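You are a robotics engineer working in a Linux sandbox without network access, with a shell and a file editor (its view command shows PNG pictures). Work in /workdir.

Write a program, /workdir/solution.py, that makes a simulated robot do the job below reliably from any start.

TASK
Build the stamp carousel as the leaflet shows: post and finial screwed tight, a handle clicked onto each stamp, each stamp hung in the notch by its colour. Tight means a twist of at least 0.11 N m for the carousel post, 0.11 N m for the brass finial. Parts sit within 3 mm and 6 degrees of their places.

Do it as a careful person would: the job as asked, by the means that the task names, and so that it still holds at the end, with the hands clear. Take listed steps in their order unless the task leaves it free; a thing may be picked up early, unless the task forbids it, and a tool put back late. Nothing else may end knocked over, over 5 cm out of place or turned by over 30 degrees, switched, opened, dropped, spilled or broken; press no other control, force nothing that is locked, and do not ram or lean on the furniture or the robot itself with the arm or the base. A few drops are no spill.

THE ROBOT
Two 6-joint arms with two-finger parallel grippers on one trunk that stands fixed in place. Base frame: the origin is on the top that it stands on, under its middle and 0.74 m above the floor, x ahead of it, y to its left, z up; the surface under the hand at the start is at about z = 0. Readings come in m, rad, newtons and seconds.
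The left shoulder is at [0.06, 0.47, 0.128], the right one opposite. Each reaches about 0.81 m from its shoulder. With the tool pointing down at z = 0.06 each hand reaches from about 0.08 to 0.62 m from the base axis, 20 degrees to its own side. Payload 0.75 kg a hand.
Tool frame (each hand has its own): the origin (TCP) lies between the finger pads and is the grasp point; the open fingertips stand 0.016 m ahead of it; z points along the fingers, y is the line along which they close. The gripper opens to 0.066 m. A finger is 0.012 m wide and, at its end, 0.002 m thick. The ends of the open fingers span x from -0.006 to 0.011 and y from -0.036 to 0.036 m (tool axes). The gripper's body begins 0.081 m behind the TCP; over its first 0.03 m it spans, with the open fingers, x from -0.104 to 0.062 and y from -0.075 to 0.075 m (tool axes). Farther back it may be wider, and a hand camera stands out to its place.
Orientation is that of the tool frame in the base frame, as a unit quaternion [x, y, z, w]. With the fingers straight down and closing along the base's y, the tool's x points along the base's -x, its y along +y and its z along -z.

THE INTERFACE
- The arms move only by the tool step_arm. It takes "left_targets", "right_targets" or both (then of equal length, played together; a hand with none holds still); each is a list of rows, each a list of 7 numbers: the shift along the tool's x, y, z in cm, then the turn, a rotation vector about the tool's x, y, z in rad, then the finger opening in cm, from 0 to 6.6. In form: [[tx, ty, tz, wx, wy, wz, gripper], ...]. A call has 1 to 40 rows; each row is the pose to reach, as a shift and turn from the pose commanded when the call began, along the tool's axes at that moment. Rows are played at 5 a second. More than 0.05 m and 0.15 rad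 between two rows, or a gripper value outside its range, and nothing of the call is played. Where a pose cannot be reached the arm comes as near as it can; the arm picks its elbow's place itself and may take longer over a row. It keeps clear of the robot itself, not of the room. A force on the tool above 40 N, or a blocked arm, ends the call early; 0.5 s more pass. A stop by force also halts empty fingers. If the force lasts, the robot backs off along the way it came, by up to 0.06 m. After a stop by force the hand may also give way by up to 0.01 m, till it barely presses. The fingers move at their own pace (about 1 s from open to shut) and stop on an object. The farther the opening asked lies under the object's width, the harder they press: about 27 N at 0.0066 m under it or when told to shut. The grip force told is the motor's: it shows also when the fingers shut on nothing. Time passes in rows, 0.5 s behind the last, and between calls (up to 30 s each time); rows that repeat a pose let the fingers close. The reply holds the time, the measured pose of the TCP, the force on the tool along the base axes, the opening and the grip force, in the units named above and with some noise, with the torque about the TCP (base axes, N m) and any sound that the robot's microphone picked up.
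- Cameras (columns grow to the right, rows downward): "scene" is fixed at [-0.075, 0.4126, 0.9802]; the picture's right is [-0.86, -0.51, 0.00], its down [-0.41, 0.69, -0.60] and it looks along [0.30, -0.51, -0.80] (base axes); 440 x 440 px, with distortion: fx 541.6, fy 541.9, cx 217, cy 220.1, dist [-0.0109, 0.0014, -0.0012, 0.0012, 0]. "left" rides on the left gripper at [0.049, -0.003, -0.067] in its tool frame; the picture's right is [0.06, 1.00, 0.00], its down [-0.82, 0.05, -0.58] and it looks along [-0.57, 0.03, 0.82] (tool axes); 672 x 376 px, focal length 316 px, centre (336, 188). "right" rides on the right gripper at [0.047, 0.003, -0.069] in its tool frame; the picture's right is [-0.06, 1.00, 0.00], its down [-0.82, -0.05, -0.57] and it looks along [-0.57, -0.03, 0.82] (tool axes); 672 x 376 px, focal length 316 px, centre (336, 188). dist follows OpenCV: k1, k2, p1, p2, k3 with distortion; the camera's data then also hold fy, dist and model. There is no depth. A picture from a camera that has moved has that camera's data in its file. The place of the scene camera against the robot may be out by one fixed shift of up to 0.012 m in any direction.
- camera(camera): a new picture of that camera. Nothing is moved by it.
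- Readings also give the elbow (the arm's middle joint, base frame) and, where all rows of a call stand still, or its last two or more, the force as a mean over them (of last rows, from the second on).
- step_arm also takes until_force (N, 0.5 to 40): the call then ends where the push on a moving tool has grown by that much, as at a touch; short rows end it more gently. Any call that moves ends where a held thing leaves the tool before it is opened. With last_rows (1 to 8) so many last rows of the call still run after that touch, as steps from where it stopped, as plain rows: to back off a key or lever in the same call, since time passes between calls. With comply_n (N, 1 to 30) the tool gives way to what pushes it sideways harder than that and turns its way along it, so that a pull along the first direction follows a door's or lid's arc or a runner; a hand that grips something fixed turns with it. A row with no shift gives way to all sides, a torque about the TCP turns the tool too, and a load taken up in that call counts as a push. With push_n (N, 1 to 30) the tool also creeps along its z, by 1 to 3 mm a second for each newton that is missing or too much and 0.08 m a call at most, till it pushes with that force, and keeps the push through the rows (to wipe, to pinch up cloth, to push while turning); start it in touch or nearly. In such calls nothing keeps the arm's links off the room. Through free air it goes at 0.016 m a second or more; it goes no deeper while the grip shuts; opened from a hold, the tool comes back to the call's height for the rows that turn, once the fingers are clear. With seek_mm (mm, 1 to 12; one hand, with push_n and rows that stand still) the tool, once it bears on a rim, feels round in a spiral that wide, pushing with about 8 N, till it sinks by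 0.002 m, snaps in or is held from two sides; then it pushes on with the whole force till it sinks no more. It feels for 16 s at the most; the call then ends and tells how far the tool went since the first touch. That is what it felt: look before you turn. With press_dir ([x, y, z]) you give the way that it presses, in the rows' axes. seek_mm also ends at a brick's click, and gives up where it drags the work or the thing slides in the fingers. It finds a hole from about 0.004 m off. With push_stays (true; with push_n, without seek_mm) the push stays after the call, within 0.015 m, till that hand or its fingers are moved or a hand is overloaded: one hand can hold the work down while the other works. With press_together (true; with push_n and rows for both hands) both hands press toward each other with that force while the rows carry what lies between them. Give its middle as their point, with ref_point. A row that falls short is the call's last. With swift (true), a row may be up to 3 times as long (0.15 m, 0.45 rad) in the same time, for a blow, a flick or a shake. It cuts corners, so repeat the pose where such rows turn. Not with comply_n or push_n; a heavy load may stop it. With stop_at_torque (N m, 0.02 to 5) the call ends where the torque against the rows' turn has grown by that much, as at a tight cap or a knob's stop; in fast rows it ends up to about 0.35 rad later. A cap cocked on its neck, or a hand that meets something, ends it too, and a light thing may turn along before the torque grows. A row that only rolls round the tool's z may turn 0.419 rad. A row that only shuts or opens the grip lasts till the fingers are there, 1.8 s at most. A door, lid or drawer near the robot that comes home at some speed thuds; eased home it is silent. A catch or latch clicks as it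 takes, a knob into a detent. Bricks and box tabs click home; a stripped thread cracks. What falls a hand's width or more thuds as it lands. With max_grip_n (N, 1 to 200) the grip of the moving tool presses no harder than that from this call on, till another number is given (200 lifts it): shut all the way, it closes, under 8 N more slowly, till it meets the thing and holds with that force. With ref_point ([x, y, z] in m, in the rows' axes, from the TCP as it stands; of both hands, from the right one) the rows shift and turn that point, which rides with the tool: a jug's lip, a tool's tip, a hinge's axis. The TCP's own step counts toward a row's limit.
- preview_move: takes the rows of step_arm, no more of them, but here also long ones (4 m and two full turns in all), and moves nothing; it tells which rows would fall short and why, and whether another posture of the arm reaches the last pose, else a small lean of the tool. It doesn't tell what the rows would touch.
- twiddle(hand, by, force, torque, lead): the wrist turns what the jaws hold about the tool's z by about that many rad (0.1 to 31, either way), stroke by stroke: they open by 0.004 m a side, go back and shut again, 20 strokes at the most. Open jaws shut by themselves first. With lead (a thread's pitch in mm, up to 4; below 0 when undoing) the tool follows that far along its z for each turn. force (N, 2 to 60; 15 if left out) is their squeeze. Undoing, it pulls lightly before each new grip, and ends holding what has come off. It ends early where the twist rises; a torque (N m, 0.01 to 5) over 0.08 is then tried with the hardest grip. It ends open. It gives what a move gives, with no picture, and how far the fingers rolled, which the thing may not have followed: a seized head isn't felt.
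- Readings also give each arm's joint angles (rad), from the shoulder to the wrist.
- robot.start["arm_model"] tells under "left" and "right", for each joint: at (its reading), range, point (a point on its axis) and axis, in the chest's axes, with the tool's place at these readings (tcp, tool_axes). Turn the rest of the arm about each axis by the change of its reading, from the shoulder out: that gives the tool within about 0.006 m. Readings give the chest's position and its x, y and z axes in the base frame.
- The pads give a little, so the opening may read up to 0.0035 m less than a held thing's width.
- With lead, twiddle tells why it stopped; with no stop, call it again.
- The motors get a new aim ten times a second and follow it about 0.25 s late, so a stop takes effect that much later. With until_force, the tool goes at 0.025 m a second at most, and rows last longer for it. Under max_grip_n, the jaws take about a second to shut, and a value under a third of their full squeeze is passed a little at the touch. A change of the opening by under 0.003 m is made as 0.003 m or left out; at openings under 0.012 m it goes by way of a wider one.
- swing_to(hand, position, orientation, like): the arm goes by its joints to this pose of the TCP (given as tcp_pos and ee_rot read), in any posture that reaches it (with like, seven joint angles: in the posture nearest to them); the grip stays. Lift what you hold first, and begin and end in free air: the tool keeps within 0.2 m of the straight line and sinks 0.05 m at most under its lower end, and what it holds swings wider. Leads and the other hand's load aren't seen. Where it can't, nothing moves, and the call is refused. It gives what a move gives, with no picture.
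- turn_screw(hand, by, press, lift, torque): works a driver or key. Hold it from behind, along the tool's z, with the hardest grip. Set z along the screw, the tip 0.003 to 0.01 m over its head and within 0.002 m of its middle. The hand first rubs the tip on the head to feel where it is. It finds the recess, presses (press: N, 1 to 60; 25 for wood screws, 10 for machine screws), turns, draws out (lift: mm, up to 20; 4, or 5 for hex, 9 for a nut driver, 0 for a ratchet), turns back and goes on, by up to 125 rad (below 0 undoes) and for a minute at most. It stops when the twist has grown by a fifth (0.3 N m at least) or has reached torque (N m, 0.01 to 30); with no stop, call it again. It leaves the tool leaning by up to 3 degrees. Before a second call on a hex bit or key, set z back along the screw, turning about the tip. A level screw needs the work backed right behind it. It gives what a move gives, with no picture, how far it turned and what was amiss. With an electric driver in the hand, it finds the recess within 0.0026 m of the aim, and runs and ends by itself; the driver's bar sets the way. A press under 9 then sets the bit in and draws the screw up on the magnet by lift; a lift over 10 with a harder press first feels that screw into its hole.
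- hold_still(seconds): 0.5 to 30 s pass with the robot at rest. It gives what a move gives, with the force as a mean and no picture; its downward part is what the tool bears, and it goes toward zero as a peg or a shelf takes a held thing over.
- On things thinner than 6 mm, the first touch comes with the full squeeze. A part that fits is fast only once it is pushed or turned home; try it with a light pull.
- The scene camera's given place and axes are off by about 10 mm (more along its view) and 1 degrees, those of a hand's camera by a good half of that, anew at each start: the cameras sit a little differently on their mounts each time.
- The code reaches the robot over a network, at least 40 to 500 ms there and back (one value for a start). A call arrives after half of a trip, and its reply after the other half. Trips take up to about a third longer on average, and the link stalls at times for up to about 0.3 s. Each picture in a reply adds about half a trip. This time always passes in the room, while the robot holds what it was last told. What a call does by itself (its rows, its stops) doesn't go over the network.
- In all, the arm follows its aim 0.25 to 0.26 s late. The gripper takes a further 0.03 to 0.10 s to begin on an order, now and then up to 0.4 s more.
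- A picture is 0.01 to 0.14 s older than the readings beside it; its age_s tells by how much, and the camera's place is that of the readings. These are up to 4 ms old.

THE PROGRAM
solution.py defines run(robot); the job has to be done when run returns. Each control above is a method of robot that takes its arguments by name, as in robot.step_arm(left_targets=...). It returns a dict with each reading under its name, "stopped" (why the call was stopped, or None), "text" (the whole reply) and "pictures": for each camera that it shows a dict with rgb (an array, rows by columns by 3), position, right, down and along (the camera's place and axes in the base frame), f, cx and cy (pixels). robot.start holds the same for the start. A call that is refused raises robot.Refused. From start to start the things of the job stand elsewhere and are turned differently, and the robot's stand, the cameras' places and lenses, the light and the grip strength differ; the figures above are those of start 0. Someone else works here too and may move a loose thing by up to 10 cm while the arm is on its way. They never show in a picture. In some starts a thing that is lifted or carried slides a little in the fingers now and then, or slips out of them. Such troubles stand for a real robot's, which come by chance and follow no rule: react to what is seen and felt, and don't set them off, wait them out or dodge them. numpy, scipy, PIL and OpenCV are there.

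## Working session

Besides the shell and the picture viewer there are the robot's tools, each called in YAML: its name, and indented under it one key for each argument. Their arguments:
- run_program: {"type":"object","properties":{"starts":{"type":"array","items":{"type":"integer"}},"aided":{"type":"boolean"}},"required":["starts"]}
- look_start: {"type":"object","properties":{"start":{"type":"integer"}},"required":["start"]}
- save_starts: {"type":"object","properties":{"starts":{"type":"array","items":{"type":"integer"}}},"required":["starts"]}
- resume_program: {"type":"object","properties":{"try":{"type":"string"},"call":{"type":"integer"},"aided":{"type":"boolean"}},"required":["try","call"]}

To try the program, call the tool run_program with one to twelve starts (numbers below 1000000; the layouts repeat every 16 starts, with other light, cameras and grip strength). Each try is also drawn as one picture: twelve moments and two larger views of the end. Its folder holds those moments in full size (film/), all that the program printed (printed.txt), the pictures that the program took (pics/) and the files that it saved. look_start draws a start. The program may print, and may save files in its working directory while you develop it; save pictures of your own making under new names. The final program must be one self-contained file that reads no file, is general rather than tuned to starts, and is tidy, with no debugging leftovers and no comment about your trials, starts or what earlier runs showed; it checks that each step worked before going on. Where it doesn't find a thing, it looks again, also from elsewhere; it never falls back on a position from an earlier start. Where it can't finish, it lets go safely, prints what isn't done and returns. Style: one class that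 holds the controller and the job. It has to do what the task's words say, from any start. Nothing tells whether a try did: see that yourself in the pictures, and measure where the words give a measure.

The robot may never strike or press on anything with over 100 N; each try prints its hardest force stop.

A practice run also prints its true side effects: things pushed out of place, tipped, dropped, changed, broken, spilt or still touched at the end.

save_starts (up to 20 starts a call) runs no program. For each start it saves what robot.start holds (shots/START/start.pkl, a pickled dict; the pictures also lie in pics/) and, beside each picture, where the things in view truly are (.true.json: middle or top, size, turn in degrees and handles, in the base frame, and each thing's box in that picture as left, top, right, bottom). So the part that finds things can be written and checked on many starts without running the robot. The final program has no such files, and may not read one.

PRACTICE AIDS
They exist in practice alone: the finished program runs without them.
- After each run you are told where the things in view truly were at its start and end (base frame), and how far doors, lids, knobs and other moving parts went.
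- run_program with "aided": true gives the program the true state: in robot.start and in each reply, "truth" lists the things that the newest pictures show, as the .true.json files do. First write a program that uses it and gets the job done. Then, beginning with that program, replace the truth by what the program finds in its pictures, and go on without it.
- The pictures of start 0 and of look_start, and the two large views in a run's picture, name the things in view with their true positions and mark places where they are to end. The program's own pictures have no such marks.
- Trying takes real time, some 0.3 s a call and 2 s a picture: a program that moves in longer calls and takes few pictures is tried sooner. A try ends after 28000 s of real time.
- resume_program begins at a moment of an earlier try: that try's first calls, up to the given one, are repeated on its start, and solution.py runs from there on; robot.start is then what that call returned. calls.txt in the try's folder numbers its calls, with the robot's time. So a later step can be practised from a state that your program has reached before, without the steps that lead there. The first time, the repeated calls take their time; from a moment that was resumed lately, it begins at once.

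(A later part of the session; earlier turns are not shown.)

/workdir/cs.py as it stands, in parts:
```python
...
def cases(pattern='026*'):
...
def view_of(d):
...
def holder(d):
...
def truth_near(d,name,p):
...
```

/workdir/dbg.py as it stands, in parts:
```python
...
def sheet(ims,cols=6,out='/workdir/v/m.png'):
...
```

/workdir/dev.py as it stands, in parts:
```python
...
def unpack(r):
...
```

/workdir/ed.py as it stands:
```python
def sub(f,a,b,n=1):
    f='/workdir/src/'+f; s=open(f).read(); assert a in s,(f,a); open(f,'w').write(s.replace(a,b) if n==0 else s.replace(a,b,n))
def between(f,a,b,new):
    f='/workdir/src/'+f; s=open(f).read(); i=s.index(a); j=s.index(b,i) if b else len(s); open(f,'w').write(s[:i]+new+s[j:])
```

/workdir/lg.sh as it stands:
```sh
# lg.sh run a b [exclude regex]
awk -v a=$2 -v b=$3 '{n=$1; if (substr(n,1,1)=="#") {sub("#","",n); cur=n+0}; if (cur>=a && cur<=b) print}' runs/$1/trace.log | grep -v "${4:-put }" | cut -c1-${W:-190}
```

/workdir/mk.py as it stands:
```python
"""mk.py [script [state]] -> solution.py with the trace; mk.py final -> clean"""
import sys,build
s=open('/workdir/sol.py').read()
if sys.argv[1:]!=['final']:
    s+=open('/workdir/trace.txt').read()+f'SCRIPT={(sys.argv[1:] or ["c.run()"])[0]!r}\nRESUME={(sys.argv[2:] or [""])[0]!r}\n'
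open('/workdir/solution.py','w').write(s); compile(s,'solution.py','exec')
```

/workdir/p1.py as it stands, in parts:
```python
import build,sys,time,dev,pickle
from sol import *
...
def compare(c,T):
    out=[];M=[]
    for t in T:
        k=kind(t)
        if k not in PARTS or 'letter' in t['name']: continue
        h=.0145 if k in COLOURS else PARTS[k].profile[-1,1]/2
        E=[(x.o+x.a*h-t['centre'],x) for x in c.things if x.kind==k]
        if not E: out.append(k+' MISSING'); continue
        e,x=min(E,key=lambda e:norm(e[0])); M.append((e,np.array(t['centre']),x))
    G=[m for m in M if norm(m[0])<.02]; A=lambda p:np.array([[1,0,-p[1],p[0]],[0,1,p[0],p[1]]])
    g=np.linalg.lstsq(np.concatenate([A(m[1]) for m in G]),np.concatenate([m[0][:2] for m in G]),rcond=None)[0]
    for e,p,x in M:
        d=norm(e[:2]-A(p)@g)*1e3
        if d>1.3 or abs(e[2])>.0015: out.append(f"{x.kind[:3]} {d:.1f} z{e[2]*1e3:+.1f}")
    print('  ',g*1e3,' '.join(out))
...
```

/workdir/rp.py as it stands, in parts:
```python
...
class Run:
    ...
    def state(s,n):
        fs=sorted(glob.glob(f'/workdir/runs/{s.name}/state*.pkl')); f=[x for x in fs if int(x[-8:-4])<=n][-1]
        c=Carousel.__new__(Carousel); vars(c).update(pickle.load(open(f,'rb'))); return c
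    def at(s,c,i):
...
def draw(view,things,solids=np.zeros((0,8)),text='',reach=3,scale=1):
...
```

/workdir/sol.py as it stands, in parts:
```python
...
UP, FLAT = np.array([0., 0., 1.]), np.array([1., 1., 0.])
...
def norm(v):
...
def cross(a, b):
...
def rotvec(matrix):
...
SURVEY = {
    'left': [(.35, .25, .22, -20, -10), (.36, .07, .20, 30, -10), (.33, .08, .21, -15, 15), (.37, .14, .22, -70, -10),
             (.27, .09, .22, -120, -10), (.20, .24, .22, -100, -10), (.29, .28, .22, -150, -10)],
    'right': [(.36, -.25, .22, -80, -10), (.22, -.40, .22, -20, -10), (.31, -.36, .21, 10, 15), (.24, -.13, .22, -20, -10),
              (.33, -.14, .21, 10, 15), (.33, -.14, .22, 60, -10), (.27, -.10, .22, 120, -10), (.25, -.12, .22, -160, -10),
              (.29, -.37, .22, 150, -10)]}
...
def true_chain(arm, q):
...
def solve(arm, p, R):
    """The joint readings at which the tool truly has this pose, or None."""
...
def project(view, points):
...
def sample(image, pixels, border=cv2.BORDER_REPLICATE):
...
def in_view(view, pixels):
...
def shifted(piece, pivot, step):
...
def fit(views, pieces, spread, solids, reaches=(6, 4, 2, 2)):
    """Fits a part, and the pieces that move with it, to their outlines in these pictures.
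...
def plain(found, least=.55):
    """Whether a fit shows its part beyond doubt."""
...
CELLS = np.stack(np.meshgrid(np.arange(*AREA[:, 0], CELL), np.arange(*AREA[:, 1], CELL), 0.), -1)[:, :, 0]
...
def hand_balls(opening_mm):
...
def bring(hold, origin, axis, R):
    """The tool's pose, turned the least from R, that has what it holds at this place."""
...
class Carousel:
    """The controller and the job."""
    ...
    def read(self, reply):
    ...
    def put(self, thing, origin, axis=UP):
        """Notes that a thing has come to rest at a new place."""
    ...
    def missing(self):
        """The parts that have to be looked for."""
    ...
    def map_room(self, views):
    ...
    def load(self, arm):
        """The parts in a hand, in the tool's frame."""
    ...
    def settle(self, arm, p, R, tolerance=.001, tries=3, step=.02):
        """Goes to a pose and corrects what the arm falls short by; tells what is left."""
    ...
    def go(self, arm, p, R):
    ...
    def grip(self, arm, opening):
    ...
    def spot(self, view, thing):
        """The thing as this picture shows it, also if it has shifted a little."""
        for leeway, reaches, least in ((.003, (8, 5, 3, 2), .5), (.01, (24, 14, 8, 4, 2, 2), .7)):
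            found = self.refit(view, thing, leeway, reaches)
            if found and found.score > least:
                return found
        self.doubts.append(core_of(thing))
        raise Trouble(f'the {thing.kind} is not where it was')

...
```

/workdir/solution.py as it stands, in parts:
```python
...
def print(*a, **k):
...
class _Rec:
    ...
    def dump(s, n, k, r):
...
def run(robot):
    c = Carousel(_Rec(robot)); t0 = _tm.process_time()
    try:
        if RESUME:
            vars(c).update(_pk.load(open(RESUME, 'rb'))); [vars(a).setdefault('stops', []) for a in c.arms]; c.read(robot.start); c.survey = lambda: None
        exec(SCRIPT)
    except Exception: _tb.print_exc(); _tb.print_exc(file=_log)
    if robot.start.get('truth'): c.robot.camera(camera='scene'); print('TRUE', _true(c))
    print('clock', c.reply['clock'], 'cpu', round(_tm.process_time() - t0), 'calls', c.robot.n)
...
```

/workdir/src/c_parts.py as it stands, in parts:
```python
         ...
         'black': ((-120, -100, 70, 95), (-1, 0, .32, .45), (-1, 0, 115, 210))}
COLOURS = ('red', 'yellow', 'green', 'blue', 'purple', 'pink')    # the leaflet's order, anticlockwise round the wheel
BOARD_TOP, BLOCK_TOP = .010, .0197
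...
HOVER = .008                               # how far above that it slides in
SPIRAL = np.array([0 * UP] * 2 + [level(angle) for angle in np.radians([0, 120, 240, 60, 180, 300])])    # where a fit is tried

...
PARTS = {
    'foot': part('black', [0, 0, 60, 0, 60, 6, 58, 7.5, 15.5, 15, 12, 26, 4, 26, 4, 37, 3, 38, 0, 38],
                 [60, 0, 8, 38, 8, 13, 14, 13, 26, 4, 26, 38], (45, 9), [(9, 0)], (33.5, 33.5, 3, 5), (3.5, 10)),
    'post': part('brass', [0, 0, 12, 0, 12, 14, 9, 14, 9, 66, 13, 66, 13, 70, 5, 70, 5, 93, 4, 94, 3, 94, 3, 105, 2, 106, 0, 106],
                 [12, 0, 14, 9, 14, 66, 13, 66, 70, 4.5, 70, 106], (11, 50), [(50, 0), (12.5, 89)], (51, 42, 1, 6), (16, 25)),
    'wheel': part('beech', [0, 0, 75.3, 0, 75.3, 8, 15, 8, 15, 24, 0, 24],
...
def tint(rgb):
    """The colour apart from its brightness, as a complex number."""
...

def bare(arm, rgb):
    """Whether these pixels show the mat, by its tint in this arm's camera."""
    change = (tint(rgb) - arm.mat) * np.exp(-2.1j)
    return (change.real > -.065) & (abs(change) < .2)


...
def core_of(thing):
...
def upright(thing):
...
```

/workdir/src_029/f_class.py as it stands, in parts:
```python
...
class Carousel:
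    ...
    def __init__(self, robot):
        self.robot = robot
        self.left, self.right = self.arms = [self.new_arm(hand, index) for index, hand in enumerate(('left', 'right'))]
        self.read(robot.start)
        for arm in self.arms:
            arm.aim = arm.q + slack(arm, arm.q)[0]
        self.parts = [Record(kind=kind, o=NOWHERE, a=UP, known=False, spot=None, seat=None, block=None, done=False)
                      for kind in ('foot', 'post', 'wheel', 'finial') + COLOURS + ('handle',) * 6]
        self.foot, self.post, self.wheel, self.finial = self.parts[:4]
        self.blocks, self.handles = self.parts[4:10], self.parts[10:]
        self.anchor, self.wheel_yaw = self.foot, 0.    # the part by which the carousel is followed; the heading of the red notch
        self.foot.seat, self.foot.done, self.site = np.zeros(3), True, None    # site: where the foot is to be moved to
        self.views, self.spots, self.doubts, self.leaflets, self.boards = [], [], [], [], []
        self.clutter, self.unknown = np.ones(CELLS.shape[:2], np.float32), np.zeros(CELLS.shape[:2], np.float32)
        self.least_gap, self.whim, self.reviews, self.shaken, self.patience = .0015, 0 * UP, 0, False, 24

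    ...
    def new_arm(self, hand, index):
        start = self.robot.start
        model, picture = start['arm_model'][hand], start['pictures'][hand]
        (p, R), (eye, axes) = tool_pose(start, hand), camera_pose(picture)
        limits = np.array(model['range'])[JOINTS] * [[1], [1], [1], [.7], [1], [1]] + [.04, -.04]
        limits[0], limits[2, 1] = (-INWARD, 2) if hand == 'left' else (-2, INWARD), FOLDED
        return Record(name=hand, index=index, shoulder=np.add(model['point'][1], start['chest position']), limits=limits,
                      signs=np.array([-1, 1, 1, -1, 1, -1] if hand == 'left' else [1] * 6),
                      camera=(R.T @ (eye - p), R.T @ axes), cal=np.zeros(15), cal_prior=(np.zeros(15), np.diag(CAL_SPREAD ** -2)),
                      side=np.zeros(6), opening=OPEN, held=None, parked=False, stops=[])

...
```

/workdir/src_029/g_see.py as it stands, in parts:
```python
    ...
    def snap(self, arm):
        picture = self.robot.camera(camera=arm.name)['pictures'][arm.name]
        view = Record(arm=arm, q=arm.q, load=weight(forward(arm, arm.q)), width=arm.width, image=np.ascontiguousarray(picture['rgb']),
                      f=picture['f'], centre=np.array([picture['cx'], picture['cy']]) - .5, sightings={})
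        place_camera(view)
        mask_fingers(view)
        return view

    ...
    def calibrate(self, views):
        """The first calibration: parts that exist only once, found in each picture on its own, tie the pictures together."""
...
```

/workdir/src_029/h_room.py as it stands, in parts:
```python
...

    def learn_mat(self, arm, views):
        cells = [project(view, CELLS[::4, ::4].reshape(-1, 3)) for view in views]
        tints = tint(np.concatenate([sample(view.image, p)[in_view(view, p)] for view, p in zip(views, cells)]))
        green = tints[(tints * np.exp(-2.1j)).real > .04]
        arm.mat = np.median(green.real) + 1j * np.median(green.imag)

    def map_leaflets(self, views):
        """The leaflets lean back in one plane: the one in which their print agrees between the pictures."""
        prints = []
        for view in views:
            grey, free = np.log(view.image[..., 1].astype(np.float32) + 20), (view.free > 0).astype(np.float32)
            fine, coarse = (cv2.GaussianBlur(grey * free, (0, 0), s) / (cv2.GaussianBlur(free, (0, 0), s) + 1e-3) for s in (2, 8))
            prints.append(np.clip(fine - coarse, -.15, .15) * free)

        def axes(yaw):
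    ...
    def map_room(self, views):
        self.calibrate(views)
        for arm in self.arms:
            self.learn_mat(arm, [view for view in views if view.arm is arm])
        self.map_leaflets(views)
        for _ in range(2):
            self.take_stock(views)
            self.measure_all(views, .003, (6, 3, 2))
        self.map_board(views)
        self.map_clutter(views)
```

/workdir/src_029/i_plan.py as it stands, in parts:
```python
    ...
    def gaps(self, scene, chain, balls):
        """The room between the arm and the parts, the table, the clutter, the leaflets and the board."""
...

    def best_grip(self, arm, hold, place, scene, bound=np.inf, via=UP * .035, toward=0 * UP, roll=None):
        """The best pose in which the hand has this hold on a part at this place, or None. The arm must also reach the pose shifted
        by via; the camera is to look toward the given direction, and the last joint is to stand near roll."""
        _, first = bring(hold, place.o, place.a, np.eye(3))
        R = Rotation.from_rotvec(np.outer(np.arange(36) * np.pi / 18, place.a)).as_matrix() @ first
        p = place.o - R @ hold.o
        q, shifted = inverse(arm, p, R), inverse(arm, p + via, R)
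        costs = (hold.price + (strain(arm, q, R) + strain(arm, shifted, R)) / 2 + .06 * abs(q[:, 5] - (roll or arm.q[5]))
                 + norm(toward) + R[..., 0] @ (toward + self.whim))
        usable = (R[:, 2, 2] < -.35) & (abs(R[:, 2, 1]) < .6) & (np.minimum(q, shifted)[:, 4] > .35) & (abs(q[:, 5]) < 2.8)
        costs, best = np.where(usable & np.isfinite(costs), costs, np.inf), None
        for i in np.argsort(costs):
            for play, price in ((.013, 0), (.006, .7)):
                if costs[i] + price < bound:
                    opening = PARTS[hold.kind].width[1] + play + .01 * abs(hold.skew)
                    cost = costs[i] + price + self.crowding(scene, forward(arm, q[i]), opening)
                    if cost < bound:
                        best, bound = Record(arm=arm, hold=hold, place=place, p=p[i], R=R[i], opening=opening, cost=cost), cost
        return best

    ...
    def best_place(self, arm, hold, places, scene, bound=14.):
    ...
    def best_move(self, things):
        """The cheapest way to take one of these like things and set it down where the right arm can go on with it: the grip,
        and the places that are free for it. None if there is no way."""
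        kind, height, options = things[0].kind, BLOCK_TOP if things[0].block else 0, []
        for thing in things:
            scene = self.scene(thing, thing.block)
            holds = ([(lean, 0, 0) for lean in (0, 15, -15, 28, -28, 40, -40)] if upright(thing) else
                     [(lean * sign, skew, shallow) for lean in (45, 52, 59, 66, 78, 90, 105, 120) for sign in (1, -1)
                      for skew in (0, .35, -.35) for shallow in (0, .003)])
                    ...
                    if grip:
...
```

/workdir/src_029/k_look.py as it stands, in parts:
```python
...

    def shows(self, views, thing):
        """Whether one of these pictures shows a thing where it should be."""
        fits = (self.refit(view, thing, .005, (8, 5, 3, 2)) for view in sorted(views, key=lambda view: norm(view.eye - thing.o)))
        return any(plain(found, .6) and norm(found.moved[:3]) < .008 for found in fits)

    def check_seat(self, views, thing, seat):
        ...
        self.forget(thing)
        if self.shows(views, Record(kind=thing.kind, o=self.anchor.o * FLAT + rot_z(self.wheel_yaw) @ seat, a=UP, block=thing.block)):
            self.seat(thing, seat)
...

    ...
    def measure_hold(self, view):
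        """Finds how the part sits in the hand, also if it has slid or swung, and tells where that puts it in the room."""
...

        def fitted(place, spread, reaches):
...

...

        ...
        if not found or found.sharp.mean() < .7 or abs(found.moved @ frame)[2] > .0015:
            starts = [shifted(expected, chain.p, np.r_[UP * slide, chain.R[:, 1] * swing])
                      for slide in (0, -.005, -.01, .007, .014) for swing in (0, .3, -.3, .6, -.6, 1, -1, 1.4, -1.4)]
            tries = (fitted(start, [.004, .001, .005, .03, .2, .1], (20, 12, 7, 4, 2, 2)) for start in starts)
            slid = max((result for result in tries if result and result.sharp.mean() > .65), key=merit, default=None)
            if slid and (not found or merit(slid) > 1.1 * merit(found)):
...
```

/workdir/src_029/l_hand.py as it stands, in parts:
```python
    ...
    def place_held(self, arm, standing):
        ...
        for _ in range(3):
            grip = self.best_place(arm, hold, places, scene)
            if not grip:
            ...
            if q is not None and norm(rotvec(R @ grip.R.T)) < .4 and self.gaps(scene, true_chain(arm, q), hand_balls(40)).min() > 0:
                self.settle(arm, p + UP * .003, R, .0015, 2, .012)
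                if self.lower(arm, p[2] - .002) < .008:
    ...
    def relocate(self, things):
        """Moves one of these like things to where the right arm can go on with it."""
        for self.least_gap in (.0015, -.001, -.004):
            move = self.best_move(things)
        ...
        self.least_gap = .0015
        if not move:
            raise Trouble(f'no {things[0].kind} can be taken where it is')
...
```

```bash
cd /workdir && export OMP_NUM_THREADS=1 OPENBLAS_NUM_THREADS=1; grep "check_notches" runs/029_start23/trace.log | cut -c1-70; cat > h9.py <<'E'
from rp import *
R=Run('029_start23'); last=None
for i,l in enumerate(R.L):
    T=[t for t in l[2].get('truth',[]) if 'wheel' in t['name']]
    if T and l[0]=='camera' and i>200 and T[0]['yaw']!=last: last=T[0]['yaw']; print(i,last,T[0]['centre'],end='; ')
print()
for n in (600,620,631,642): print(n,np.degrees(R.state(n).wheel_yaw))
from cs import *
print([(d['n'],round(np.degrees(d['yaw']))) for d in cases('029_start23') if 585<d['n']<700])
E
python3 h9.py
```

```text
  #419 t561 check_notches  -> yaw -155.2  TRUE 
  #421 t566 check_notches  -> yaw -155.4  TRUE 
    #511 t681 check_notches  -> yaw -155.3 red:1[ 0.4  1.2 -0. ]a[-5.3
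    #589 t778 check_notches  -> yaw -153.4 yel:1[-1.3  1.4 -0. ]s1.00/
    #720 t963 check_notches  -> yaw -136.5 yel:1[-0.9  1.3  0. ]s0.86/
    #815 t1078 check_notches  -> yaw -143.1 yel:1 red:1[-1.9  2.  -0. 
    #970 t1298 check_notches  -> yaw -140.4 yel:1[-0.8  1.1 -0. ]s1.00
    #1060 t1420 check_notches  -> yaw -136.3 yel:1[-1.1  2.3  0. ]s0.9
  #1062 t1422 check_notches  -> yaw -136.3 yel:1[-0.1  1.9 -0. ]s0.97/
  #1064 t1426 check_notches  -> yaw -136.5 yel:1[-0.3  3.1 -0. ]s0.94/
201 -64.0 [0.335, -0.143, 0.108]; 241 -65.0 [0.335, -0.144, 0.108]; 405 -60.0 [0.335, -0.143, 0.108]; 417 -65.0 [0.335, -0.143, 0.108]; 589 -63.0 [0.335, -0.143, 0.108]; 592 -47.0 [0.335, -0.143, 0.108]; 815 -53.0 [0.335, -0.143, 0.108]; 970 -51.0 [0.335, -0.143, 0.108]; 1060 -46.0 [0.335, -0.143, 0.108]; 
600 -153.35583544036382
620 -153.35583544036382
631 -153.35583544036382
642 -153.35583544036382
[(589, -154), (592, -153), (601, -153), (611, -153), (617, -153), (617, -153), (619, -153), (619, -153), (621, -153), (621, -153), (628, -153), (633, -153), (644, -153), (650, -153), (652, -153), (652, -153), (655, -137), (698, -137)]
```

```bash
cd /workdir && export OMP_NUM_THREADS=1 OPENBLAS_NUM_THREADS=1; cat > /tmp/e.py <<'E'
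from ed import *
f='c_parts.py'
sub(f,"COLOURS = (","MAT = -.015 + .18j    # the mat's tint in neutral light\nCOLOURS = (")
sub(f,'''def bare(arm, rgb):''','''def mat_tint(views, low=0, high=255):
    """The tint of the mat where it is about this bright in these pictures."""
    cells = [project(view, CELLS[::4, ::4].reshape(-1, 3)) for view in views]
    rgb = np.concatenate([sample(view.image, p)[in_view(view, p)] for view, p in zip(views, cells)])
    tints = tint(rgb)
    green = tints[((tints * np.exp(-2.1j)).real > .04) & (low <= rgb[:, 1]) & (rgb[:, 1] <= high)]
    return np.median(green.real) + 1j * np.median(green.imag) if len(green) > 50 else MAT


def white_balance(cast):
    """A table of levels that takes this colour cast out of a picture and leaves full white as it is."""
    levels, gains = np.arange(256.)[:, None], np.exp(-2 / 3 * (cast * np.exp(-2j * np.pi / 3 * np.arange(3))).real)
    return np.minimum(levels * gains ** (1 - (levels / 255) ** 12), 255).round().astype(np.uint8)[None]


def bare(arm, rgb):''')
f='f_class.py'
sub(f,"parked=False, stops=[])","parked=False, stops=[], balance=white_balance(0))")
f='g_see.py'
sub(f,"""width=arm.width, image=np.ascontiguousarray(picture['rgb']),
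                      f=picture['f'], centre=np.array([picture['cx'], picture['cy']]) - .5, sightings={})""","""width=arm.width, sightings={},
                      image=cv2.LUT(np.ascontiguousarray(picture['rgb']), arm.balance),
                      f=picture['f'], centre=np.array([picture['cx'], picture['cy']]) - .5)""")
sub(f,"""            if result and result.score > .5 and result.shown > .55 and abs(result.moved[2]) < .003 + 2 * leeway \\""","""            if result and .45 < result.score < .85 and not upright(guess):
                result = fit(near, [result], spread, solids, (reach, 4, 2, 2))
            if result and result.score > .5 and result.shown > .55 and abs(core_of(result)[2] - core[2]) < .003 + 2 * leeway \\""")
f='h_room.py'
between(f,"    def learn_mat","    def map_leaflets",'''    def learn_light(self, arm, views):
        arm.balance = white_balance(mat_tint(views, 160, 215) - MAT)
        for view in views:
            view.image = cv2.LUT(view.image, arm.balance)
        arm.mat = mat_tint(views)

''')
sub(f,"""        self.calibrate(views)
        for arm in self.arms:
            self.learn_mat(arm, [view for view in views if view.arm is arm])
""","""        for arm in self.arms:
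            self.learn_light(arm, [view for view in views if view.arm is arm])
        self.calibrate(views)
""")
f='i_plan.py'
sub(f,"90, 105, 120)","90, 105, 120, 135)")
sub(f,"    def best_grip(",'''    def squeezed(self, plan, *arguments):
        """What a planner comes up with, if need be with less room round the hand than is wished for."""
        for self.least_gap in (.0015, -.001, -.004):
            result = plan(*arguments)
            if result:
                break
        self.least_gap = .0015
        return result

    def best_grip(''')
f='l_hand.py'
between(f,"        for self.least_gap in","        if not move:","        move = self.squeezed(self.best_move, things)\n")
between(f,"            grip = self.best_place(arm, hold, places, scene)","                self.settle(arm, p + UP * .003","""            grip = self.squeezed(self.best_place, arm, hold, places, scene)
            if not grip:
                break
            self.go(arm, grip.p + UP * .02, grip.R)
            self.measure_hold(self.snap(arm))
            p, R = bring(hold, grip.place.o, grip.place.a, grip.R)
            swing, q = norm(rotvec(R @ grip.R.T)), solve(arm, p, R)
            if q is None and swing < .1:
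                p, R, q = grip.p, grip.R, solve(arm, grip.p, grip.R)
            if q is not None and swing < .4 and self.gaps(scene, true_chain(arm, q), hand_balls(40)).min() > -.003:
""")
f='k_look.py'
sub(f,"def shows(self, views, thing):","def shows(self, views, thing, least=.6):")
sub(f,"any(plain(found, .6) and norm","any(plain(found, least) and norm")
sub(f,"a=UP, block=thing.block)):","a=UP, block=thing.block), .75):")
between(f,"            starts = [shifted(expected","            slid = max(","""            grasp, aside = expected.o + expected.a * PARTS[hold.kind].grasp[0], cross(chain.R[:, 1], expected.a)
            starts = [shifted(expected, grasp, np.r_[UP * slide, chain.R[:, 1] * swing + aside * twist])
                      for slide, twist in SLIPS[:None if hold.kind == 'handle' else 5] for swing in (0, .3, -.3, .6, -.6, 1, -1, 1.4, -1.4)]
            tries = (fitted(start, [.004, .001, .005, .1, .2, .1], (20, 12, 7, 4, 2, 2)) for start in starts)
""")
sub('c_parts.py',"SPIRAL = ","# How a part may have moved in the fingers: by sliding up or down; a handle, with its round head, also by turning aside.\nSLIPS = [(0, 0), (-.005, 0), (-.01, 0), (.007, 0), (.014, 0), (0, .3), (0, -.3), (0, .6), (0, -.6)]\nSPIRAL = ")
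E
PYTHONPATH=. python3 /tmp/e.py && python3 build.py && python3 lint.py; sed -i "s/\[vars(a).setdefault('stops', \[\]) for a in c.arms\]/[vars(a).setdefault('balance', white_balance(0)) for a in c.arms]/" trace.txt; sed -i "s/c=Carousel.__new__(Carousel); vars(c).update(pickle.load(open(f,'rb'))); return c/c=Carousel.__new__(Carousel); vars(c).update(pickle.load(open(f,'rb'))); [vars(a).setdefault('balance',white_balance(0)) for a in c.arms]; return c/" rp.py
cat > h10.py <<'E'
from cs import *
import time,sys
names={'handle':'handle','finial':'finial','post':'carousel post','wheel':'wheel'}
H={'handle':.028,'finial':.0135,'post':.053,'wheel':.012}
bad=[];N=0;t0=time.time()
for run in sys.argv[1:]:
    rows=[]
    for d in cases(run):
        if d['what']!='hold' or d['last'].kind=='wheel' or (run=='029_start25' and d['n']>650): continue
        c,v=holder(d); r=c.measure_hold(v); k=r.kind; h=H.get(k,.0145); t=truth_near(d,names.get(k,k+' stamp'),v.chain.p)
        if not t or norm(t['centre']-v.chain.p)>.08: continue
        rows.append((d,r,v.arm.held.seen,r.o+r.a*h-t['centre'],np.degrees(np.arccos(np.clip(r.a[2],-1,1)))-(t.get('tilt') or 0),d['result'].o+d['result'].a*h-t['centre'],np.degrees(np.arccos(np.clip(d['result'].a[2],-1,1)))-(t.get('tilt') or 0)))
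    m=np.median([r[3] for r in rows],axis=0); N+=len(rows)
    for d,r,seen,e,tilt,e0,tilt0 in rows:
        if not seen or norm(e-m)>.005 or abs(tilt)>6 or norm(e0-m)>.005 or abs(tilt0)>6:
            print(run,d['n'],r.kind,d['block'],'' if seen else 'UNSEEN',(e-m)*1e3,round(tilt),'  old',(e0-m)*1e3,round(tilt0))
print(N,time.time()-t0)
E
(python3 h10.py 029_start18 029_start19 029_start20 029_start21 029_start22 029_start23 > /tmp/a.txt 2>&1 & python3 h10.py 029_start24 029_start25 029_start26 029_start27 029_start29 029_start31 > /tmp/b.txt 2>&1; wait); cat /tmp/a.txt /tmp/b.txt
```

```text
unused globals set()
missing attrs set() unused set()
long lines [249] 1973
029_start18 663 pink None  [ 0.9  0.7 -1.6] 1   old [ 1.1 -0.1 -1.4] 7
029_start19 486 handle None  [0.1 0.1 1.4] -1   old [ 1.5 -4.7 -0. ] -18
029_start19 725 handle None  [-0.6  0.6 -0.3] -1   old [-8.8 -0.9  1.5] 2
029_start20 726 handle None  [ 0.4  0.  -0.8] 0   old [-4.1  0.9 -1.6] -18
029_start21 263 red None  [-1.7  0.5 -0.9] 0   old [-2.3  0.5 -0.1] 7
029_start21 265 red None  [ 0.4 -0.7 -0. ] -4   old [ 0.6 -1.1  0.2] -7
029_start21 756 handle None  [-0.9  0.2  0. ] 1   old [ -9.2  -8.3 -13.2] -59
029_start21 758 handle None  [ -3.7 -10.4 -13.9] -58   old [ -3.7 -10.4 -13.9] -58
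029_start23 430 red None  [ 1.5 -0.5 -4.9] 4   old [ 1.6 -0.4 -4.4] 25
029_start23 432 red None  [ 1.6 -1.1 -4.9] -26   old [ 1.6 -1.  -4.8] -26
542 104.31698489189148
029_start24 494 handle None  [ 2.5 -2.8  0.4] -11   old [ 2.5 -2.8  0.4] -11
029_start25 603 blue None  [ 0.1 -0.4 -2.3] 1   old [ 1.5  1.2 15.8] 3
029_start25 605 blue None UNSEEN [ 12.7 -11.5   2.2] 3   old [ 12.9 -11.6   1.9] 2
512 82.52293229103088
```

```bash
cd /workdir && export OMP_NUM_THREADS=1 OPENBLAS_NUM_THREADS=1; W=200 bash lg.sh 029_start24 483 506 "put \|press\|check_seat"; cat > h11.py <<'E'
from cs import *
ims=[]
for d in cases('029_start24'):
    if 485<d['n']<506:
        t=truth_near(d,'handle',d['view']['chain'].p); print(d['n'],d['what'],t['centre'],t.get('tilt'))
        if d['what']=='hold': c,v=holder(d); r=c.measure_hold(v)
        else: v=view_of(d); r=d['result'] or d['thing']
        ims.append(draw(v,[r],text=str(d['n'])))
sheet(ims,2)
E
python3 h11.py
```

```text
    #483 t607 release R 40.0 -> handle[ 274.  -207.9   64.6]
      #484 t607 spot  wheel[ 310.2 -252.4   96. ] -> wheel[ 311.4 -251.6   96.7]s0.91/5.2
    #484 t607 check_notches  -> yaw 15.1 red:1[ 0.  2.  0.]s1.00/0.2 yel:1 gre:1[ 2.4  1.2 -0. ]s0.93/0.8 TRUE red r57 t0 z-47 tilt1; yel r56 t0 z-47 tilt1; gre r57 t1 z-47 tilt1
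#484 t607 add_stamp blue[289.3 -64.8  -0.1]
  #484 t607 make_stamp blue[289.3 -64.8  -0.1]
    #484 t607 relocate [handle[ 434.3 -179.     8.6]a[ 88.1 -46.5   8.6],handle[407.6 -89.9  20. ]a[-99.6  -6.    6.3],handle[ 417.5   17.    21.7]a[-97.   13.  -20.7]]
      #484 t607 pick R handle[407.6 -89.9  20. ]a[-99.6  -6.    6.3] lean45 skew-0.35 price1.4 c1.9 open44
        #486 t614 spot  handle[407.7 -90.   20. ]a[-99.6  -6.1   6.6] -> handle[408.7 -90.3  18.8]a[-99.5  -6.2   8.3]s0.95/0.8
        #487 t616 settle R [361.  -96.9  61.5]  1.5 2 -> [ 0.9 -0.9  0.3]
        #490 t619 settle R [361.7 -93.3  31.5]  1.5 3 12.0 -> [-0.3 -0.3  0.2]
        #491 t620 forget handle[   -0.    -0. -1000.]a[-99.6  -6.1   6.6]
      #492 t622 place_held R True
        #494 t627 measure_hold  -> handle[217.7 -97.1  21.8]a[  4.8   3.4  99.8] in hand [ 3.1 -0.3  9.1] w24.3 
        #496 t630 settle R [226.1 -89.5  51.2]  1.5 2 12.0 -> [-0.6  0.4 -0.6]
        #497 t631 lower R 46.2 -> 3.9
        #500 t634 release R 40.0 -> handle[219.4 -94.9   1.9]
    #501 t634 pick R handle[219.4 -94.9   0. ] lean0 skew0.0 price0.0 c0.0 open40
      #503 t636 spot  handle[219.4 -94.9   0. ] -> handle[214.7 -84.6  -0.8]s0.93/1.0
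      #504 t638 settle R [217.1 -82.8  84. ]  1.5 2 -> [ 0.5 -0.4 -1.2]
Trouble: the handle is not where it was
#505 t638 free_hands 
486 spot [0.379, -0.09, 0.022] 85
494 hold [0.216, -0.092, 0.049] 14
503 spot [0.213, -0.084, 0.028] 0
505 spot [0.213, -0.084, 0.028] 0
```

View /workdir/v/m.png

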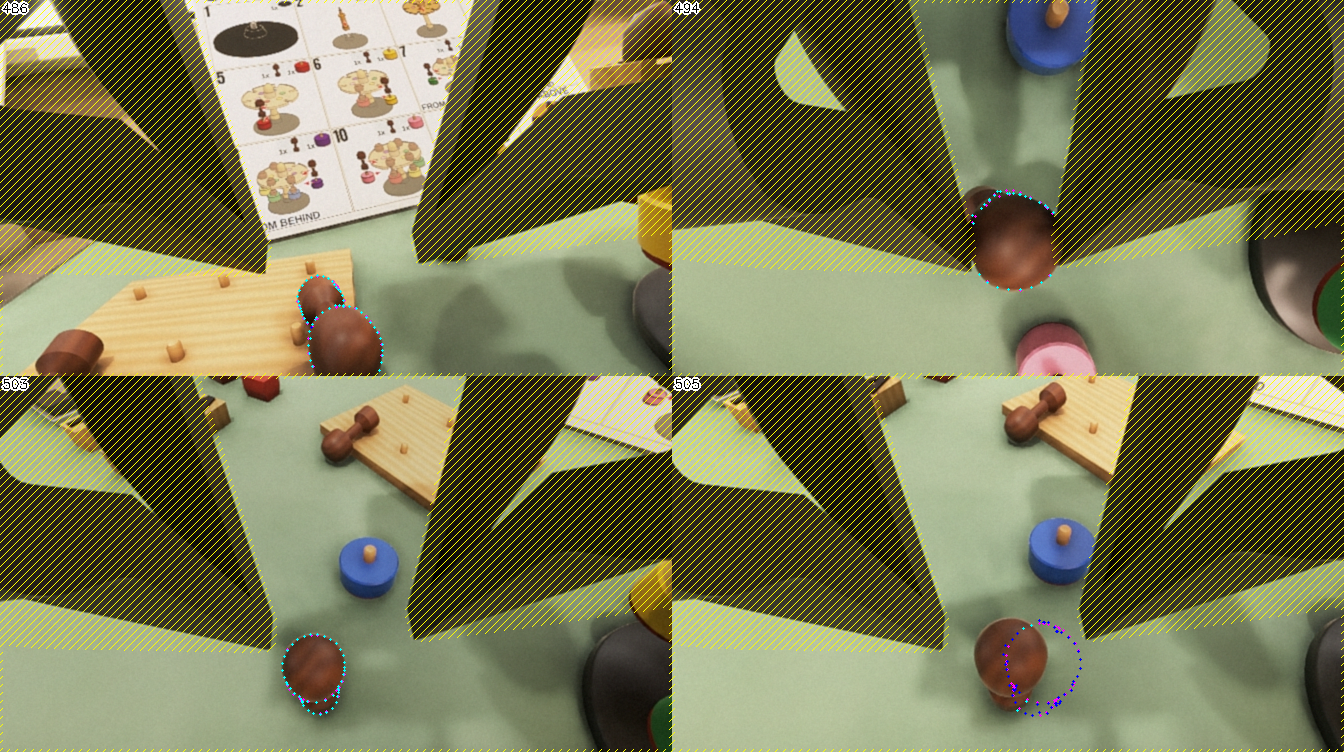

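```bash
cd /workdir && export OMP_NUM_THREADS=1 OPENBLAS_NUM_THREADS=1; cat > /tmp/e.py <<'E'
from ed import *
f='k_look.py'
sub(f,"""            if found and found.score > least:
                return found""","""            if found and found.score > least:
                if thing.spot and norm(found.moved[:2]) > .008:
                    self.put(thing, found.o, found.a)
                return found""")
E
PYTHONPATH=. python3 /tmp/e.py && python3 build.py; awk 'length>145' sol.py; cat > p2.py <<'E'
import sys,time,dev,pickle,copy
from sol import *
from p1 import compare,kind
def surveyed(run):
    L=[]
    with open(f'runs/{run}/log.pkl','rb') as f:
        try:
            for i in range(40): n,k,r=pickle.load(f); L.append((n,k,dev.unpack(r)))
        except EOFError: pass
    class R: start=L[0][2]
    c=Carousel(R); V=[]; T={}
    for n,k,r in L:
        if n=='step_arm': c.read(r)
        if n=='camera' and len(V)<sum(map(len,SURVEY.values())):
            R.camera=lambda camera:r; V.append(c.snap(getattr(c,k['camera'])))
            for t in r['truth']: T[t['name'],tuple(t['centre'])]=t
    return c,V,list(T.values())
if __name__=='__main__':
  for run in sys.argv[1:]:
    c,V,T=surveyed(run); t0=time.time(); c.map_room(V)
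    print(run[1:3],run[9:],round(time.time()-t0),[(int(1e3*(b.centre[1]-b.half[1])),int(1e3*(b.centre[1]+b.half[1]))) for b in c.leaflets],len(c.boards),len(c.missing()),end=''); compare(c,T)
    pickle.dump(({k:v for k,v in vars(c).items() if k!='robot'},T),open(f'/tmp/s_{run}.pkl','wb'))
E
grep -n "SURVEY =" -A8 sol.py; sed -i 's/^import build,sys/import sys/; s/h=.0145 if k in COLOURS else PARTS\[k\].profile\[-1,1\]\/2/h=PARTS[k].profile[-1,1]\/2/' p1.py
(python3 p2.py 024_start{0..11} 027_start12 027_start13 > /tmp/a.txt 2>&1 & python3 p2.py 027_start14 027_start15 029_start{18..27} 029_start29 029_start31 > /tmp/b.txt 2>&1; wait); cat /tmp/a.txt /tmp/b.txt
```

```text
    **{kind: Record(paint=paint, profile=mm(profile, 2), solids=mm(solids, 3), core=mm(core), trim=()) for kind, paint, profile, solids, core in [
94:SURVEY = {
95-    'left': [(.35, .25, .22, -20, -10), (.36, .07, .20, 30, -10), (.33, .08, .21, -15, 15), (.37, .14, .22, -70, -10),
96-             (.27, .09, .22, -120, -10), (.20, .24, .22, -100, -10), (.29, .28, .22, -150, -10)],
97-    'right': [(.36, -.25, .22, -80, -10), (.22, -.40, .22, -20, -10), (.31, -.36, .21, 10, 15), (.24, -.13, .22, -20, -10),
98-              (.33, -.14, .21, 10, 15), (.33, -.14, .22, 60, -10), (.27, -.10, .22, 120, -10), (.25, -.12, .22, -160, -10),
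99-              (.29, -.37, .22, 150, -10)]}
100-REST = {'left': (.30, .40, .24, -20, 0), 'right': (.30, -.42, .24, 10, 0)}
101-
102-
24 0 9 [(-379, 43), (190, 700)] 1 0   [ 4.77  1.39 -6.01 -1.65] han 1.9 z+1.0
24 1 10 [(-404, 21), (195, 702)] 1 0   [ 1.12  1.65 -0.88 -0.07] whe 1.4 z+0.0
24 2 8 [(-604, -538), (-364, 64), (238, 700)] 1 0   [ 0.05 -0.56 -4.61  2.2 ] 
24 3 9 [(-359, 63), (240, 702)] 1 0   [-2.46 -1.17 -3.66  0.81] 
24 4 9 [(-603, -534), (-356, 69), (246, 702)] 1 0   [10.52  0.44  3.38  1.87] 
24 5 9 [(-603, -530), (-356, 69), (246, 702)] 1 0   [-2.89 -0.16  2.9   3.19] 
24 6 9 [(-602, -533), (-314, 108), (243, 702)] 1 0   [ 6.21 -0.31 -4.45  0.21] 
24 7 9 [(-603, -528), (-360, 68), (239, 701)] 1 0   [-3.14 -0.26 -0.65 -0.99] han 0.3 z+1.7
24 8 9 [(-463, -37), (139, 700)] 1 0   [ 1.49  1.21 -9.33 -0.17] han 0.7 z-1.6
24 9 8 [(-603, -531), (-357, 65), (239, 701)] 1 0   [-1.07 -1.85  0.62 -2.16] 
24 10 8 [(-603, -534), (-359, 66), (240, 702)] 1 0   [-2.2  -0.97 -0.88 -0.82] 
24 11 9 [(-357, 71), (239, 701)] 1 0   [  1.71   2.24 -10.79  -0.24] 
27 12 9 [(-605, -533), (-344, 84), (243, 699)] 1 0   [1.49 1.   1.42 2.37] 
27 13 9 [(-602, -533), (-353, 69), (246, 702)] 1 0   [ 3.39  2.06  0.37 -1.89] 
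27 14 9 [(-600, -528), (-354, 71), (245, 704)] 1 0   [ 1.29 -0.57  4.7   0.38] 
27 15 9 [(-404, 18), (192, 702)] 1 0   [-1.1  -1.33  2.52 -1.1 ] 
29 18 9 [(-603, -534), (-363, 62), (239, 701)] 1 0   [ 0.23 -0.16 -7.48  1.75] 
29 19 9 [(-603, -530), (-359, 63), (240, 702)] 1 0   [-2.01 -0.82 -4.38 -0.61] 
29 20 10 [(-603, -534), (-356, 69), (246, 702)] 1 0   [10.09  0.41  3.5   1.86] 
29 21 11 [(-601, -529), (-355, 73), (247, 703)] 1 0   [-2.53 -0.72  4.84  2.76] 
29 22 9 [(-603, -534), (-315, 110), (242, 701)] 1 0   [ 6.23  0.13 -2.35  1.01] 
29 23 8 [(-603, -534), (-360, 65), (239, 701)] 1 0   [-3.32  0.17 -2.77 -0.2 ] 
29 24 9 [(-462, -36), (137, 701)] 1 0   [  2.12   1.71 -11.93  -0.14] whe 2.1 z-0.0
29 25 8 [(-603, -534), (-353, 63), (243, 702)] 1 0   [-1.29 -1.73  1.34 -2.15] 
29 26 8 [(-600, -528), (-354, 68), (245, 704)] 1 0   [-3.66 -0.51 -0.87 -0.18] 
29 27 9 [(-362, 66), (237, 699)] 1 0   [  1.3    1.6  -11.21  -1.  ] 
29 29 9 [(-602, -530), (-353, 72), (246, 702)] 1 0   [ 3.1   1.62  0.98 -1.26] 
29 31 9 [(-404, 18), (195, 702)] 1 0   [-0.4  -1.66  4.78 -1.14] 
```

```bash
cd /workdir && export OMP_NUM_THREADS=1 OPENBLAS_NUM_THREADS=1; cat > /tmp/e.py <<'E'
from ed import *
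f='c_parts.py'
sub(f,"trim=()) for kind, paint, profile, solids, core in [\n        ('rim', 'beech', [0, 0, 75.3, 0, 75.3, 8, 0, 8], [], (55, 4)), ('hub', 'beech', [0, 6, 15, 6, 15, 24, 0, 24], [15, 6, 24], (15, 6)),\n        *((",
"trim=())\n       for kind, paint, profile, solids, core in [\n           ('rim', 'beech', [0, 0, 75.3, 0, 75.3, 8, 0, 8], [], (55, 4)),\n           ('hub', 'beech', [0, 6, 15, 6, 15, 24, 0, 24], [15, 6, 24], (15, 6)),\n           *((")
E
PYTHONPATH=. python3 /tmp/e.py; ls runs/029_start25/state0[789]*; cp solution.py solution_029.py; python3 mk.py "c.shaken=True; c.patience=4; c.attempt(partial(c.add_stamp,c.blocks[3]))" /workdir/runs/029_start25/state0785.pkl; python3 lint.py
```

```text
runs/029_start25/state0785.pkl
runs/029_start25/state0830.pkl
runs/029_start25/state0956.pkl
unused globals set()
missing attrs set() unused set()
long lines [] 1977
```

resume_program:
  try: "029_start25"
  call: 785
  aided: true

```text
start 25: the program crashed; ended at 1011 s after 0 calls; force stops 0; side effects: stamp handle is still touched; picture: runs/030_start25/film.png
truly, at the start (base frame, m): carousel foot middle [0.3, -0.111, 0.019], turned -95.0 degrees; carousel wheel middle [0.31, -0.332, 0.012], turned 94.0 degrees; red stamp block middle [0.182, 0.163, 0.015], turned 36.0 degrees; yellow stamp block middle [0.445, 0.225, 0.015], turned -133.0 degrees; green stamp block middle [0.061, -0.155, 0.015], turned -68.0 degrees; blue stamp block middle [0.439, 0.109, 0.015], turned -150.0 degrees; purple stamp block middle [0.404, -0.193, 0.015], turned 72.0 degrees; pink stamp block middle [0.148, 0.004, 0.015], turned 29.0 degrees; carousel post middle [0.127, -0.197, 0.053], turned 87.0 degrees; brass finial middle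 [0.174, -0.4, 0.014], turned 137.0 degrees; stamp handle middle [0.309, 0.125, 0.019], turned 99.0 degrees; stamp handle middle [0.299, 0.052, 0.038], turned 96.0 degrees; stamp handle middle [0.32, 0.006, 0.022], turned 18.0 degrees; stamp handle middle [0.511, 0.129, 0.012], turned 5.0 degrees; stamp handle middle [0.359, 0.058, 0.038], turned 96.0 degrees; stamp handle middle [0.414, -0.012, 0.012], turned 147.0 degrees
truly, at the end (base frame, m): carousel foot middle [0.3, -0.11, 0.019], turned -96.0 degrees; carousel wheel middle [0.3, -0.11, 0.108], turned 122.0 degrees; green stamp block middle [0.25, -0.083, 0.061], turned -126.0 degrees; blue stamp block middle [0.18, -0.22, 0.014], turned -43.0 degrees; purple stamp block middle [0.404, -0.193, 0.015], turned 72.0 degrees; pink stamp block middle [0.148, 0.004, 0.015], turned 29.0 degrees; brass finial middle [0.3, -0.11, 0.134], turned -80.0 degrees; stamp handle middle [0.181, -0.215, 0.056], turned 133.0 degrees; stamp handle middle [0.299, -0.051, 0.093], turned 145.0 degrees; stamp handle middle [0.349, -0.079, 0.094], turned -151.0 degrees; stamp handle middle [0.511, 0.129, 0.012], turned 5.0 degrees; stamp handle middle [0.25, -0.082, 0.094], turned 55.0 degrees; stamp handle middle [0.414, -0.012, 0.012], turned 147.0 degrees; iron chase middle [0.282, 0.455, 0.009], turned -90.0 degrees; letter y block middle [0.29, 0.32, 0.012], turned -93.0 degrees; red wedge middle [0.365, 0.32, 0.011], turned -96.0 degrees
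Traceback (most recent call last):
  File "solution.py", line 2049, in run
    c = Carousel(_Rec(robot)); t0 = _tm.process_time()
  File "solution.py", line 688, in __init__
    self.left, self.right = self.arms = [self.new_arm(hand, index) for index, hand in enumerate(('left', 'right'))]
                                         ~~~~~~~~~~~~^^^^^^^^^^^^^
  File "solution.py", line 709, in new_arm
    model, picture = start['arm_model'][hand], start['pictures'][hand]
                                               ~~~~~~~~~~~~~~~~~^^^^^^
KeyError: 'left'
```

```bash
cd /workdir && sed -i "s/    c = Carousel(_Rec(robot)); t0 = _tm.process_time()/    c = Carousel.__new__(Carousel) if RESUME else Carousel(_Rec(robot)); t0 = _tm.process_time()\n    if RESUME: c.robot = _Rec(robot)/" trace.txt; python3 mk.py "c.shaken=True; c.patience=4; c.attempt(partial(c.add_stamp,c.blocks[3]))" /workdir/runs/029_start25/state0785.pkl; tail -12 solution.py
```

```text
def run(robot):
    c = Carousel.__new__(Carousel) if RESUME else Carousel(_Rec(robot)); t0 = _tm.process_time()
    if RESUME: c.robot = _Rec(robot)
    try:
        if RESUME:
            vars(c).update(_pk.load(open(RESUME, 'rb'))); [vars(a).setdefault('balance', white_balance(0)) for a in c.arms]; c.read(robot.start); c.survey = lambda: None
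        exec(SCRIPT)
    except Exception: _tb.print_exc(); _tb.print_exc(file=_log)
    if robot.start.get('truth'): c.robot.camera(camera='scene'); print('TRUE', _true(c))
    print('clock', c.reply['clock'], 'cpu', round(_tm.process_time() - t0), 'calls', c.robot.n)
SCRIPT='c.shaken=True; c.patience=4; c.attempt(partial(c.add_stamp,c.blocks[3]))'
RESUME='/workdir/runs/029_start25/state0785.pkl'
```

resume_program:
  try: "029_start25"
  call: 785
  aided: true

```text
start 25: the program ran to its end; ended at 1011 s after 1 calls; force stops 0; side effects: stamp handle is still touched; picture: runs/031_start25/film.png
truly, at the start (base frame, m): carousel foot middle [0.3, -0.111, 0.019], turned -95.0 degrees; carousel wheel middle [0.31, -0.332, 0.012], turned 94.0 degrees; red stamp block middle [0.182, 0.163, 0.015], turned 36.0 degrees; yellow stamp block middle [0.445, 0.225, 0.015], turned -133.0 degrees; green stamp block middle [0.061, -0.155, 0.015], turned -68.0 degrees; blue stamp block middle [0.439, 0.109, 0.015], turned -150.0 degrees; purple stamp block middle [0.404, -0.193, 0.015], turned 72.0 degrees; pink stamp block middle [0.148, 0.004, 0.015], turned 29.0 degrees; carousel post middle [0.127, -0.197, 0.053], turned 87.0 degrees; brass finial middle [0.174, -0.4, 0.014], turned 137.0 degrees; stamp handle middle [0.309, 0.125, 0.019], turned 99.0 degrees; stamp handle middle [0.299, 0.052, 0.038], turned 96.0 degrees; stamp handle middle [0.32, 0.006, 0.022], turned 18.0 degrees; stamp handle middle [0.511, 0.129, 0.012], turned 5.0 degrees; stamp handle middle [0.359, 0.058, 0.038], turned 96.0 degrees; stamp handle middle [0.414, -0.012, 0.012], turned 147.0 degrees
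truly, at the end (base frame, m): carousel foot middle [0.3, -0.11, 0.019], turned -96.0 degrees; carousel wheel middle [0.3, -0.11, 0.108], turned 122.0 degrees; green stamp block middle [0.25, -0.083, 0.061], turned -126.0 degrees; blue stamp block middle [0.18, -0.22, 0.014], turned -43.0 degrees; purple stamp block middle [0.404, -0.193, 0.015], turned 72.0 degrees; pink stamp block middle [0.148, 0.004, 0.015], turned 29.0 degrees; brass finial middle [0.3, -0.11, 0.134], turned -80.0 degrees; stamp handle middle [0.181, -0.215, 0.056], turned 133.0 degrees; stamp handle middle [0.299, -0.051, 0.093], turned 145.0 degrees; stamp handle middle [0.349, -0.079, 0.094], turned -151.0 degrees; stamp handle middle [0.511, 0.129, 0.012], turned 5.0 degrees; stamp handle middle [0.25, -0.082, 0.094], turned 55.0 degrees; stamp handle middle [0.414, -0.012, 0.012], turned 147.0 degrees; iron chase middle [0.282, 0.455, 0.009], turned -90.0 degrees; letter y block middle [0.29, 0.32, 0.012], turned -93.0 degrees; red wedge middle [0.365, 0.32, 0.011], turned -96.0 degrees
Traceback (most recent call last):
  File "solution.py", line 1930, in attempt
    self.free_hands()
    ~~~~~~~~~~~~~~~^^
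  File "solution.py", line 2029, in g
    _pk.dump({k: v for k, v in vars(self).items() if k != 'robot'}, open(f'state{self.robot.n:04d}.pkl', 'wb')); return f(self, *a)
    ~~~~~~~~^^^^^^^^^^^^^^^^^^^^^^^^^^^^^^^^^^^^^^^^^^^^^^^^^^^^^^^^^^^^^^^^^^^^^^^^^^^^^^^^^^^^^^^^^^^^^^^^^^^
AttributeError: Can't get local object 'run.<locals>.<lambda>'
#0 Trouble: Can't get local object 'run.<locals>.<lambda>'
Traceback (most recent call last):
  File "solution.py", line 1930, in attempt
    self.free_hands()
    ~~~~~~~~~~~~~~~^^
  File "solution.py", line 2029, in g
    _pk.dump({k: v for k, v in vars(self).items() if k != 'robot'}, open(f'state{self.robot.n:04d}.pkl', 'wb')); return f(self, *a)
    ~~~~~~~~^^^^^^^^^^^^^^^^^^^^^^^^^^^^^^^^^^^^^^^^^^^^^^^^^^^^^^^^^^^^^^^^^^^^^^^^^^^^^^^^^^^^^^^^^^^^^^^^^^^
AttributeError: Can't get local object 'run.<locals>.<lambda>'
#0 Trouble: Can't get local object 'run.<locals>.<lambda>'
Traceback (most recent call last):
  File "solution.py", line 1930, in attempt
    self.free_hands()
    ~~~~~~~~~~~~~~~^^
  File "solution.py", line 2029, in g
    _pk.dump({k: v for k, v in vars(self).items() if k != 'robot'}, open(f'state{self.robot.n:04d}.pkl', 'wb')); return f(self, *a)
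    ~~~~~~~~^^^^^^^^^^^^^^^^^^^^^^^^^^^^^^^^^^^^^^^^^^^^^^^^^^^^^^^^^^^^^^^^^^^^^^^^^^^^^^^^^^^^^^^^^^^^^^^^^^^
AttributeError: Can't get local object 'run.<locals>.<lambda>'
#0 Trouble: Can't get local object 'run.<locals>.<lambda>'
Traceback (most recent call last):
  File "solution.py", line 1930, in attempt
    self.free_hands()
    ~~~~~~~~~~~~~~~^^
  File "solution.py", line 2029, in g
    _pk.dump({k: v for k, v in vars(self).items() if k != 'robot'}, open(f'state{self.robot.n:04d}.pkl', 'wb')); return f(self, *a)
    ~~~~~~~~^^^^^^^^^^^^^^^^^^^^^^^^^^^^^^^^^^^^^^^^^^^^^^^^^^^^^^^^^^^^^^^^^^^^^^^^^^^^^^^^^^^^^^^^^^^^^^^^^^^
AttributeError: Can't get local object 'run.<locals>.<lambda>'
#0 Trouble: Can't get local object 'run.<locals>.<lambda>'
#1 TRUE gre r57 t-0 z-47 tilt1
#1 clock 1011.0 cpu 0 calls 1
```

```bash
cd /workdir && sed -i "s/; c.survey = lambda: None//" trace.txt; python3 mk.py "c.shaken=True; c.patience=4; c.attempt(partial(c.add_stamp,c.blocks[3]))" /workdir/runs/029_start25/state0785.pkl; grep -c "c.survey = " solution.py
```

```text
0
```

resume_program:
  try: "029_start25"
  call: 785
  aided: true

```text
start 25: the program ran to its end; ended at 1404 s after 295 calls; force stops 0; side effects: none; picture: runs/032_start25/film.png
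truly, at the start (base frame, m): carousel foot middle [0.3, -0.111, 0.019], turned -95.0 degrees; carousel wheel middle [0.31, -0.332, 0.012], turned 94.0 degrees; red stamp block middle [0.182, 0.163, 0.015], turned 36.0 degrees; yellow stamp block middle [0.445, 0.225, 0.015], turned -133.0 degrees; green stamp block middle [0.061, -0.155, 0.015], turned -68.0 degrees; blue stamp block middle [0.439, 0.109, 0.015], turned -150.0 degrees; purple stamp block middle [0.404, -0.193, 0.015], turned 72.0 degrees; pink stamp block middle [0.148, 0.004, 0.015], turned 29.0 degrees; carousel post middle [0.127, -0.197, 0.053], turned 87.0 degrees; brass finial middle [0.174, -0.4, 0.014], turned 137.0 degrees; stamp handle middle [0.309, 0.125, 0.019], turned 99.0 degrees; stamp handle middle [0.299, 0.052, 0.038], turned 96.0 degrees; stamp handle middle [0.32, 0.006, 0.022], turned 18.0 degrees; stamp handle middle [0.511, 0.129, 0.012], turned 5.0 degrees; stamp handle middle [0.359, 0.058, 0.038], turned 96.0 degrees; stamp handle middle [0.414, -0.012, 0.012], turned 147.0 degrees
truly, at the end (base frame, m): carousel foot middle [0.3, -0.11, 0.019], turned -96.0 degrees; carousel wheel middle [0.3, -0.11, 0.108], turned 109.0 degrees; red stamp block middle [0.355, -0.092, 0.062], turned -80.0 degrees; yellow stamp block middle [0.312, -0.052, 0.061], turned -57.0 degrees; green stamp block middle [0.257, -0.073, 0.061], turned -139.0 degrees; blue stamp block middle [0.246, -0.13, 0.062], turned 116.0 degrees; pink stamp block middle [0.148, 0.004, 0.015], turned 29.0 degrees; brass finial middle [0.3, -0.11, 0.134], turned -80.0 degrees; stamp handle middle [0.245, -0.129, 0.094], turned 39.0 degrees; stamp handle middle [0.312, -0.052, 0.093], turned 132.0 degrees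; stamp handle middle [0.354, -0.091, 0.094], turned -163.0 degrees; stamp handle middle [0.511, 0.129, 0.012], turned 5.0 degrees; stamp handle middle [0.257, -0.072, 0.093], turned 43.0 degrees; stamp handle middle [0.414, -0.012, 0.012], turned 147.0 degrees; iron chase middle [0.282, 0.455, 0.009], turned -90.0 degrees; letter y block middle [0.29, 0.32, 0.012], turned -93.0 degrees
#69 Trouble: the blue is not where it was
#243 Trouble: the blue stamp is not hung yet
#295 TRUE red r58 t-1 z-46 tilt1; yel r59 t-1 z-47 tilt1; gre r57 t0 z-47 tilt1; blu r58 t1 z-46 tilt1
#295 clock 1403.0 cpu 32 calls 295
```

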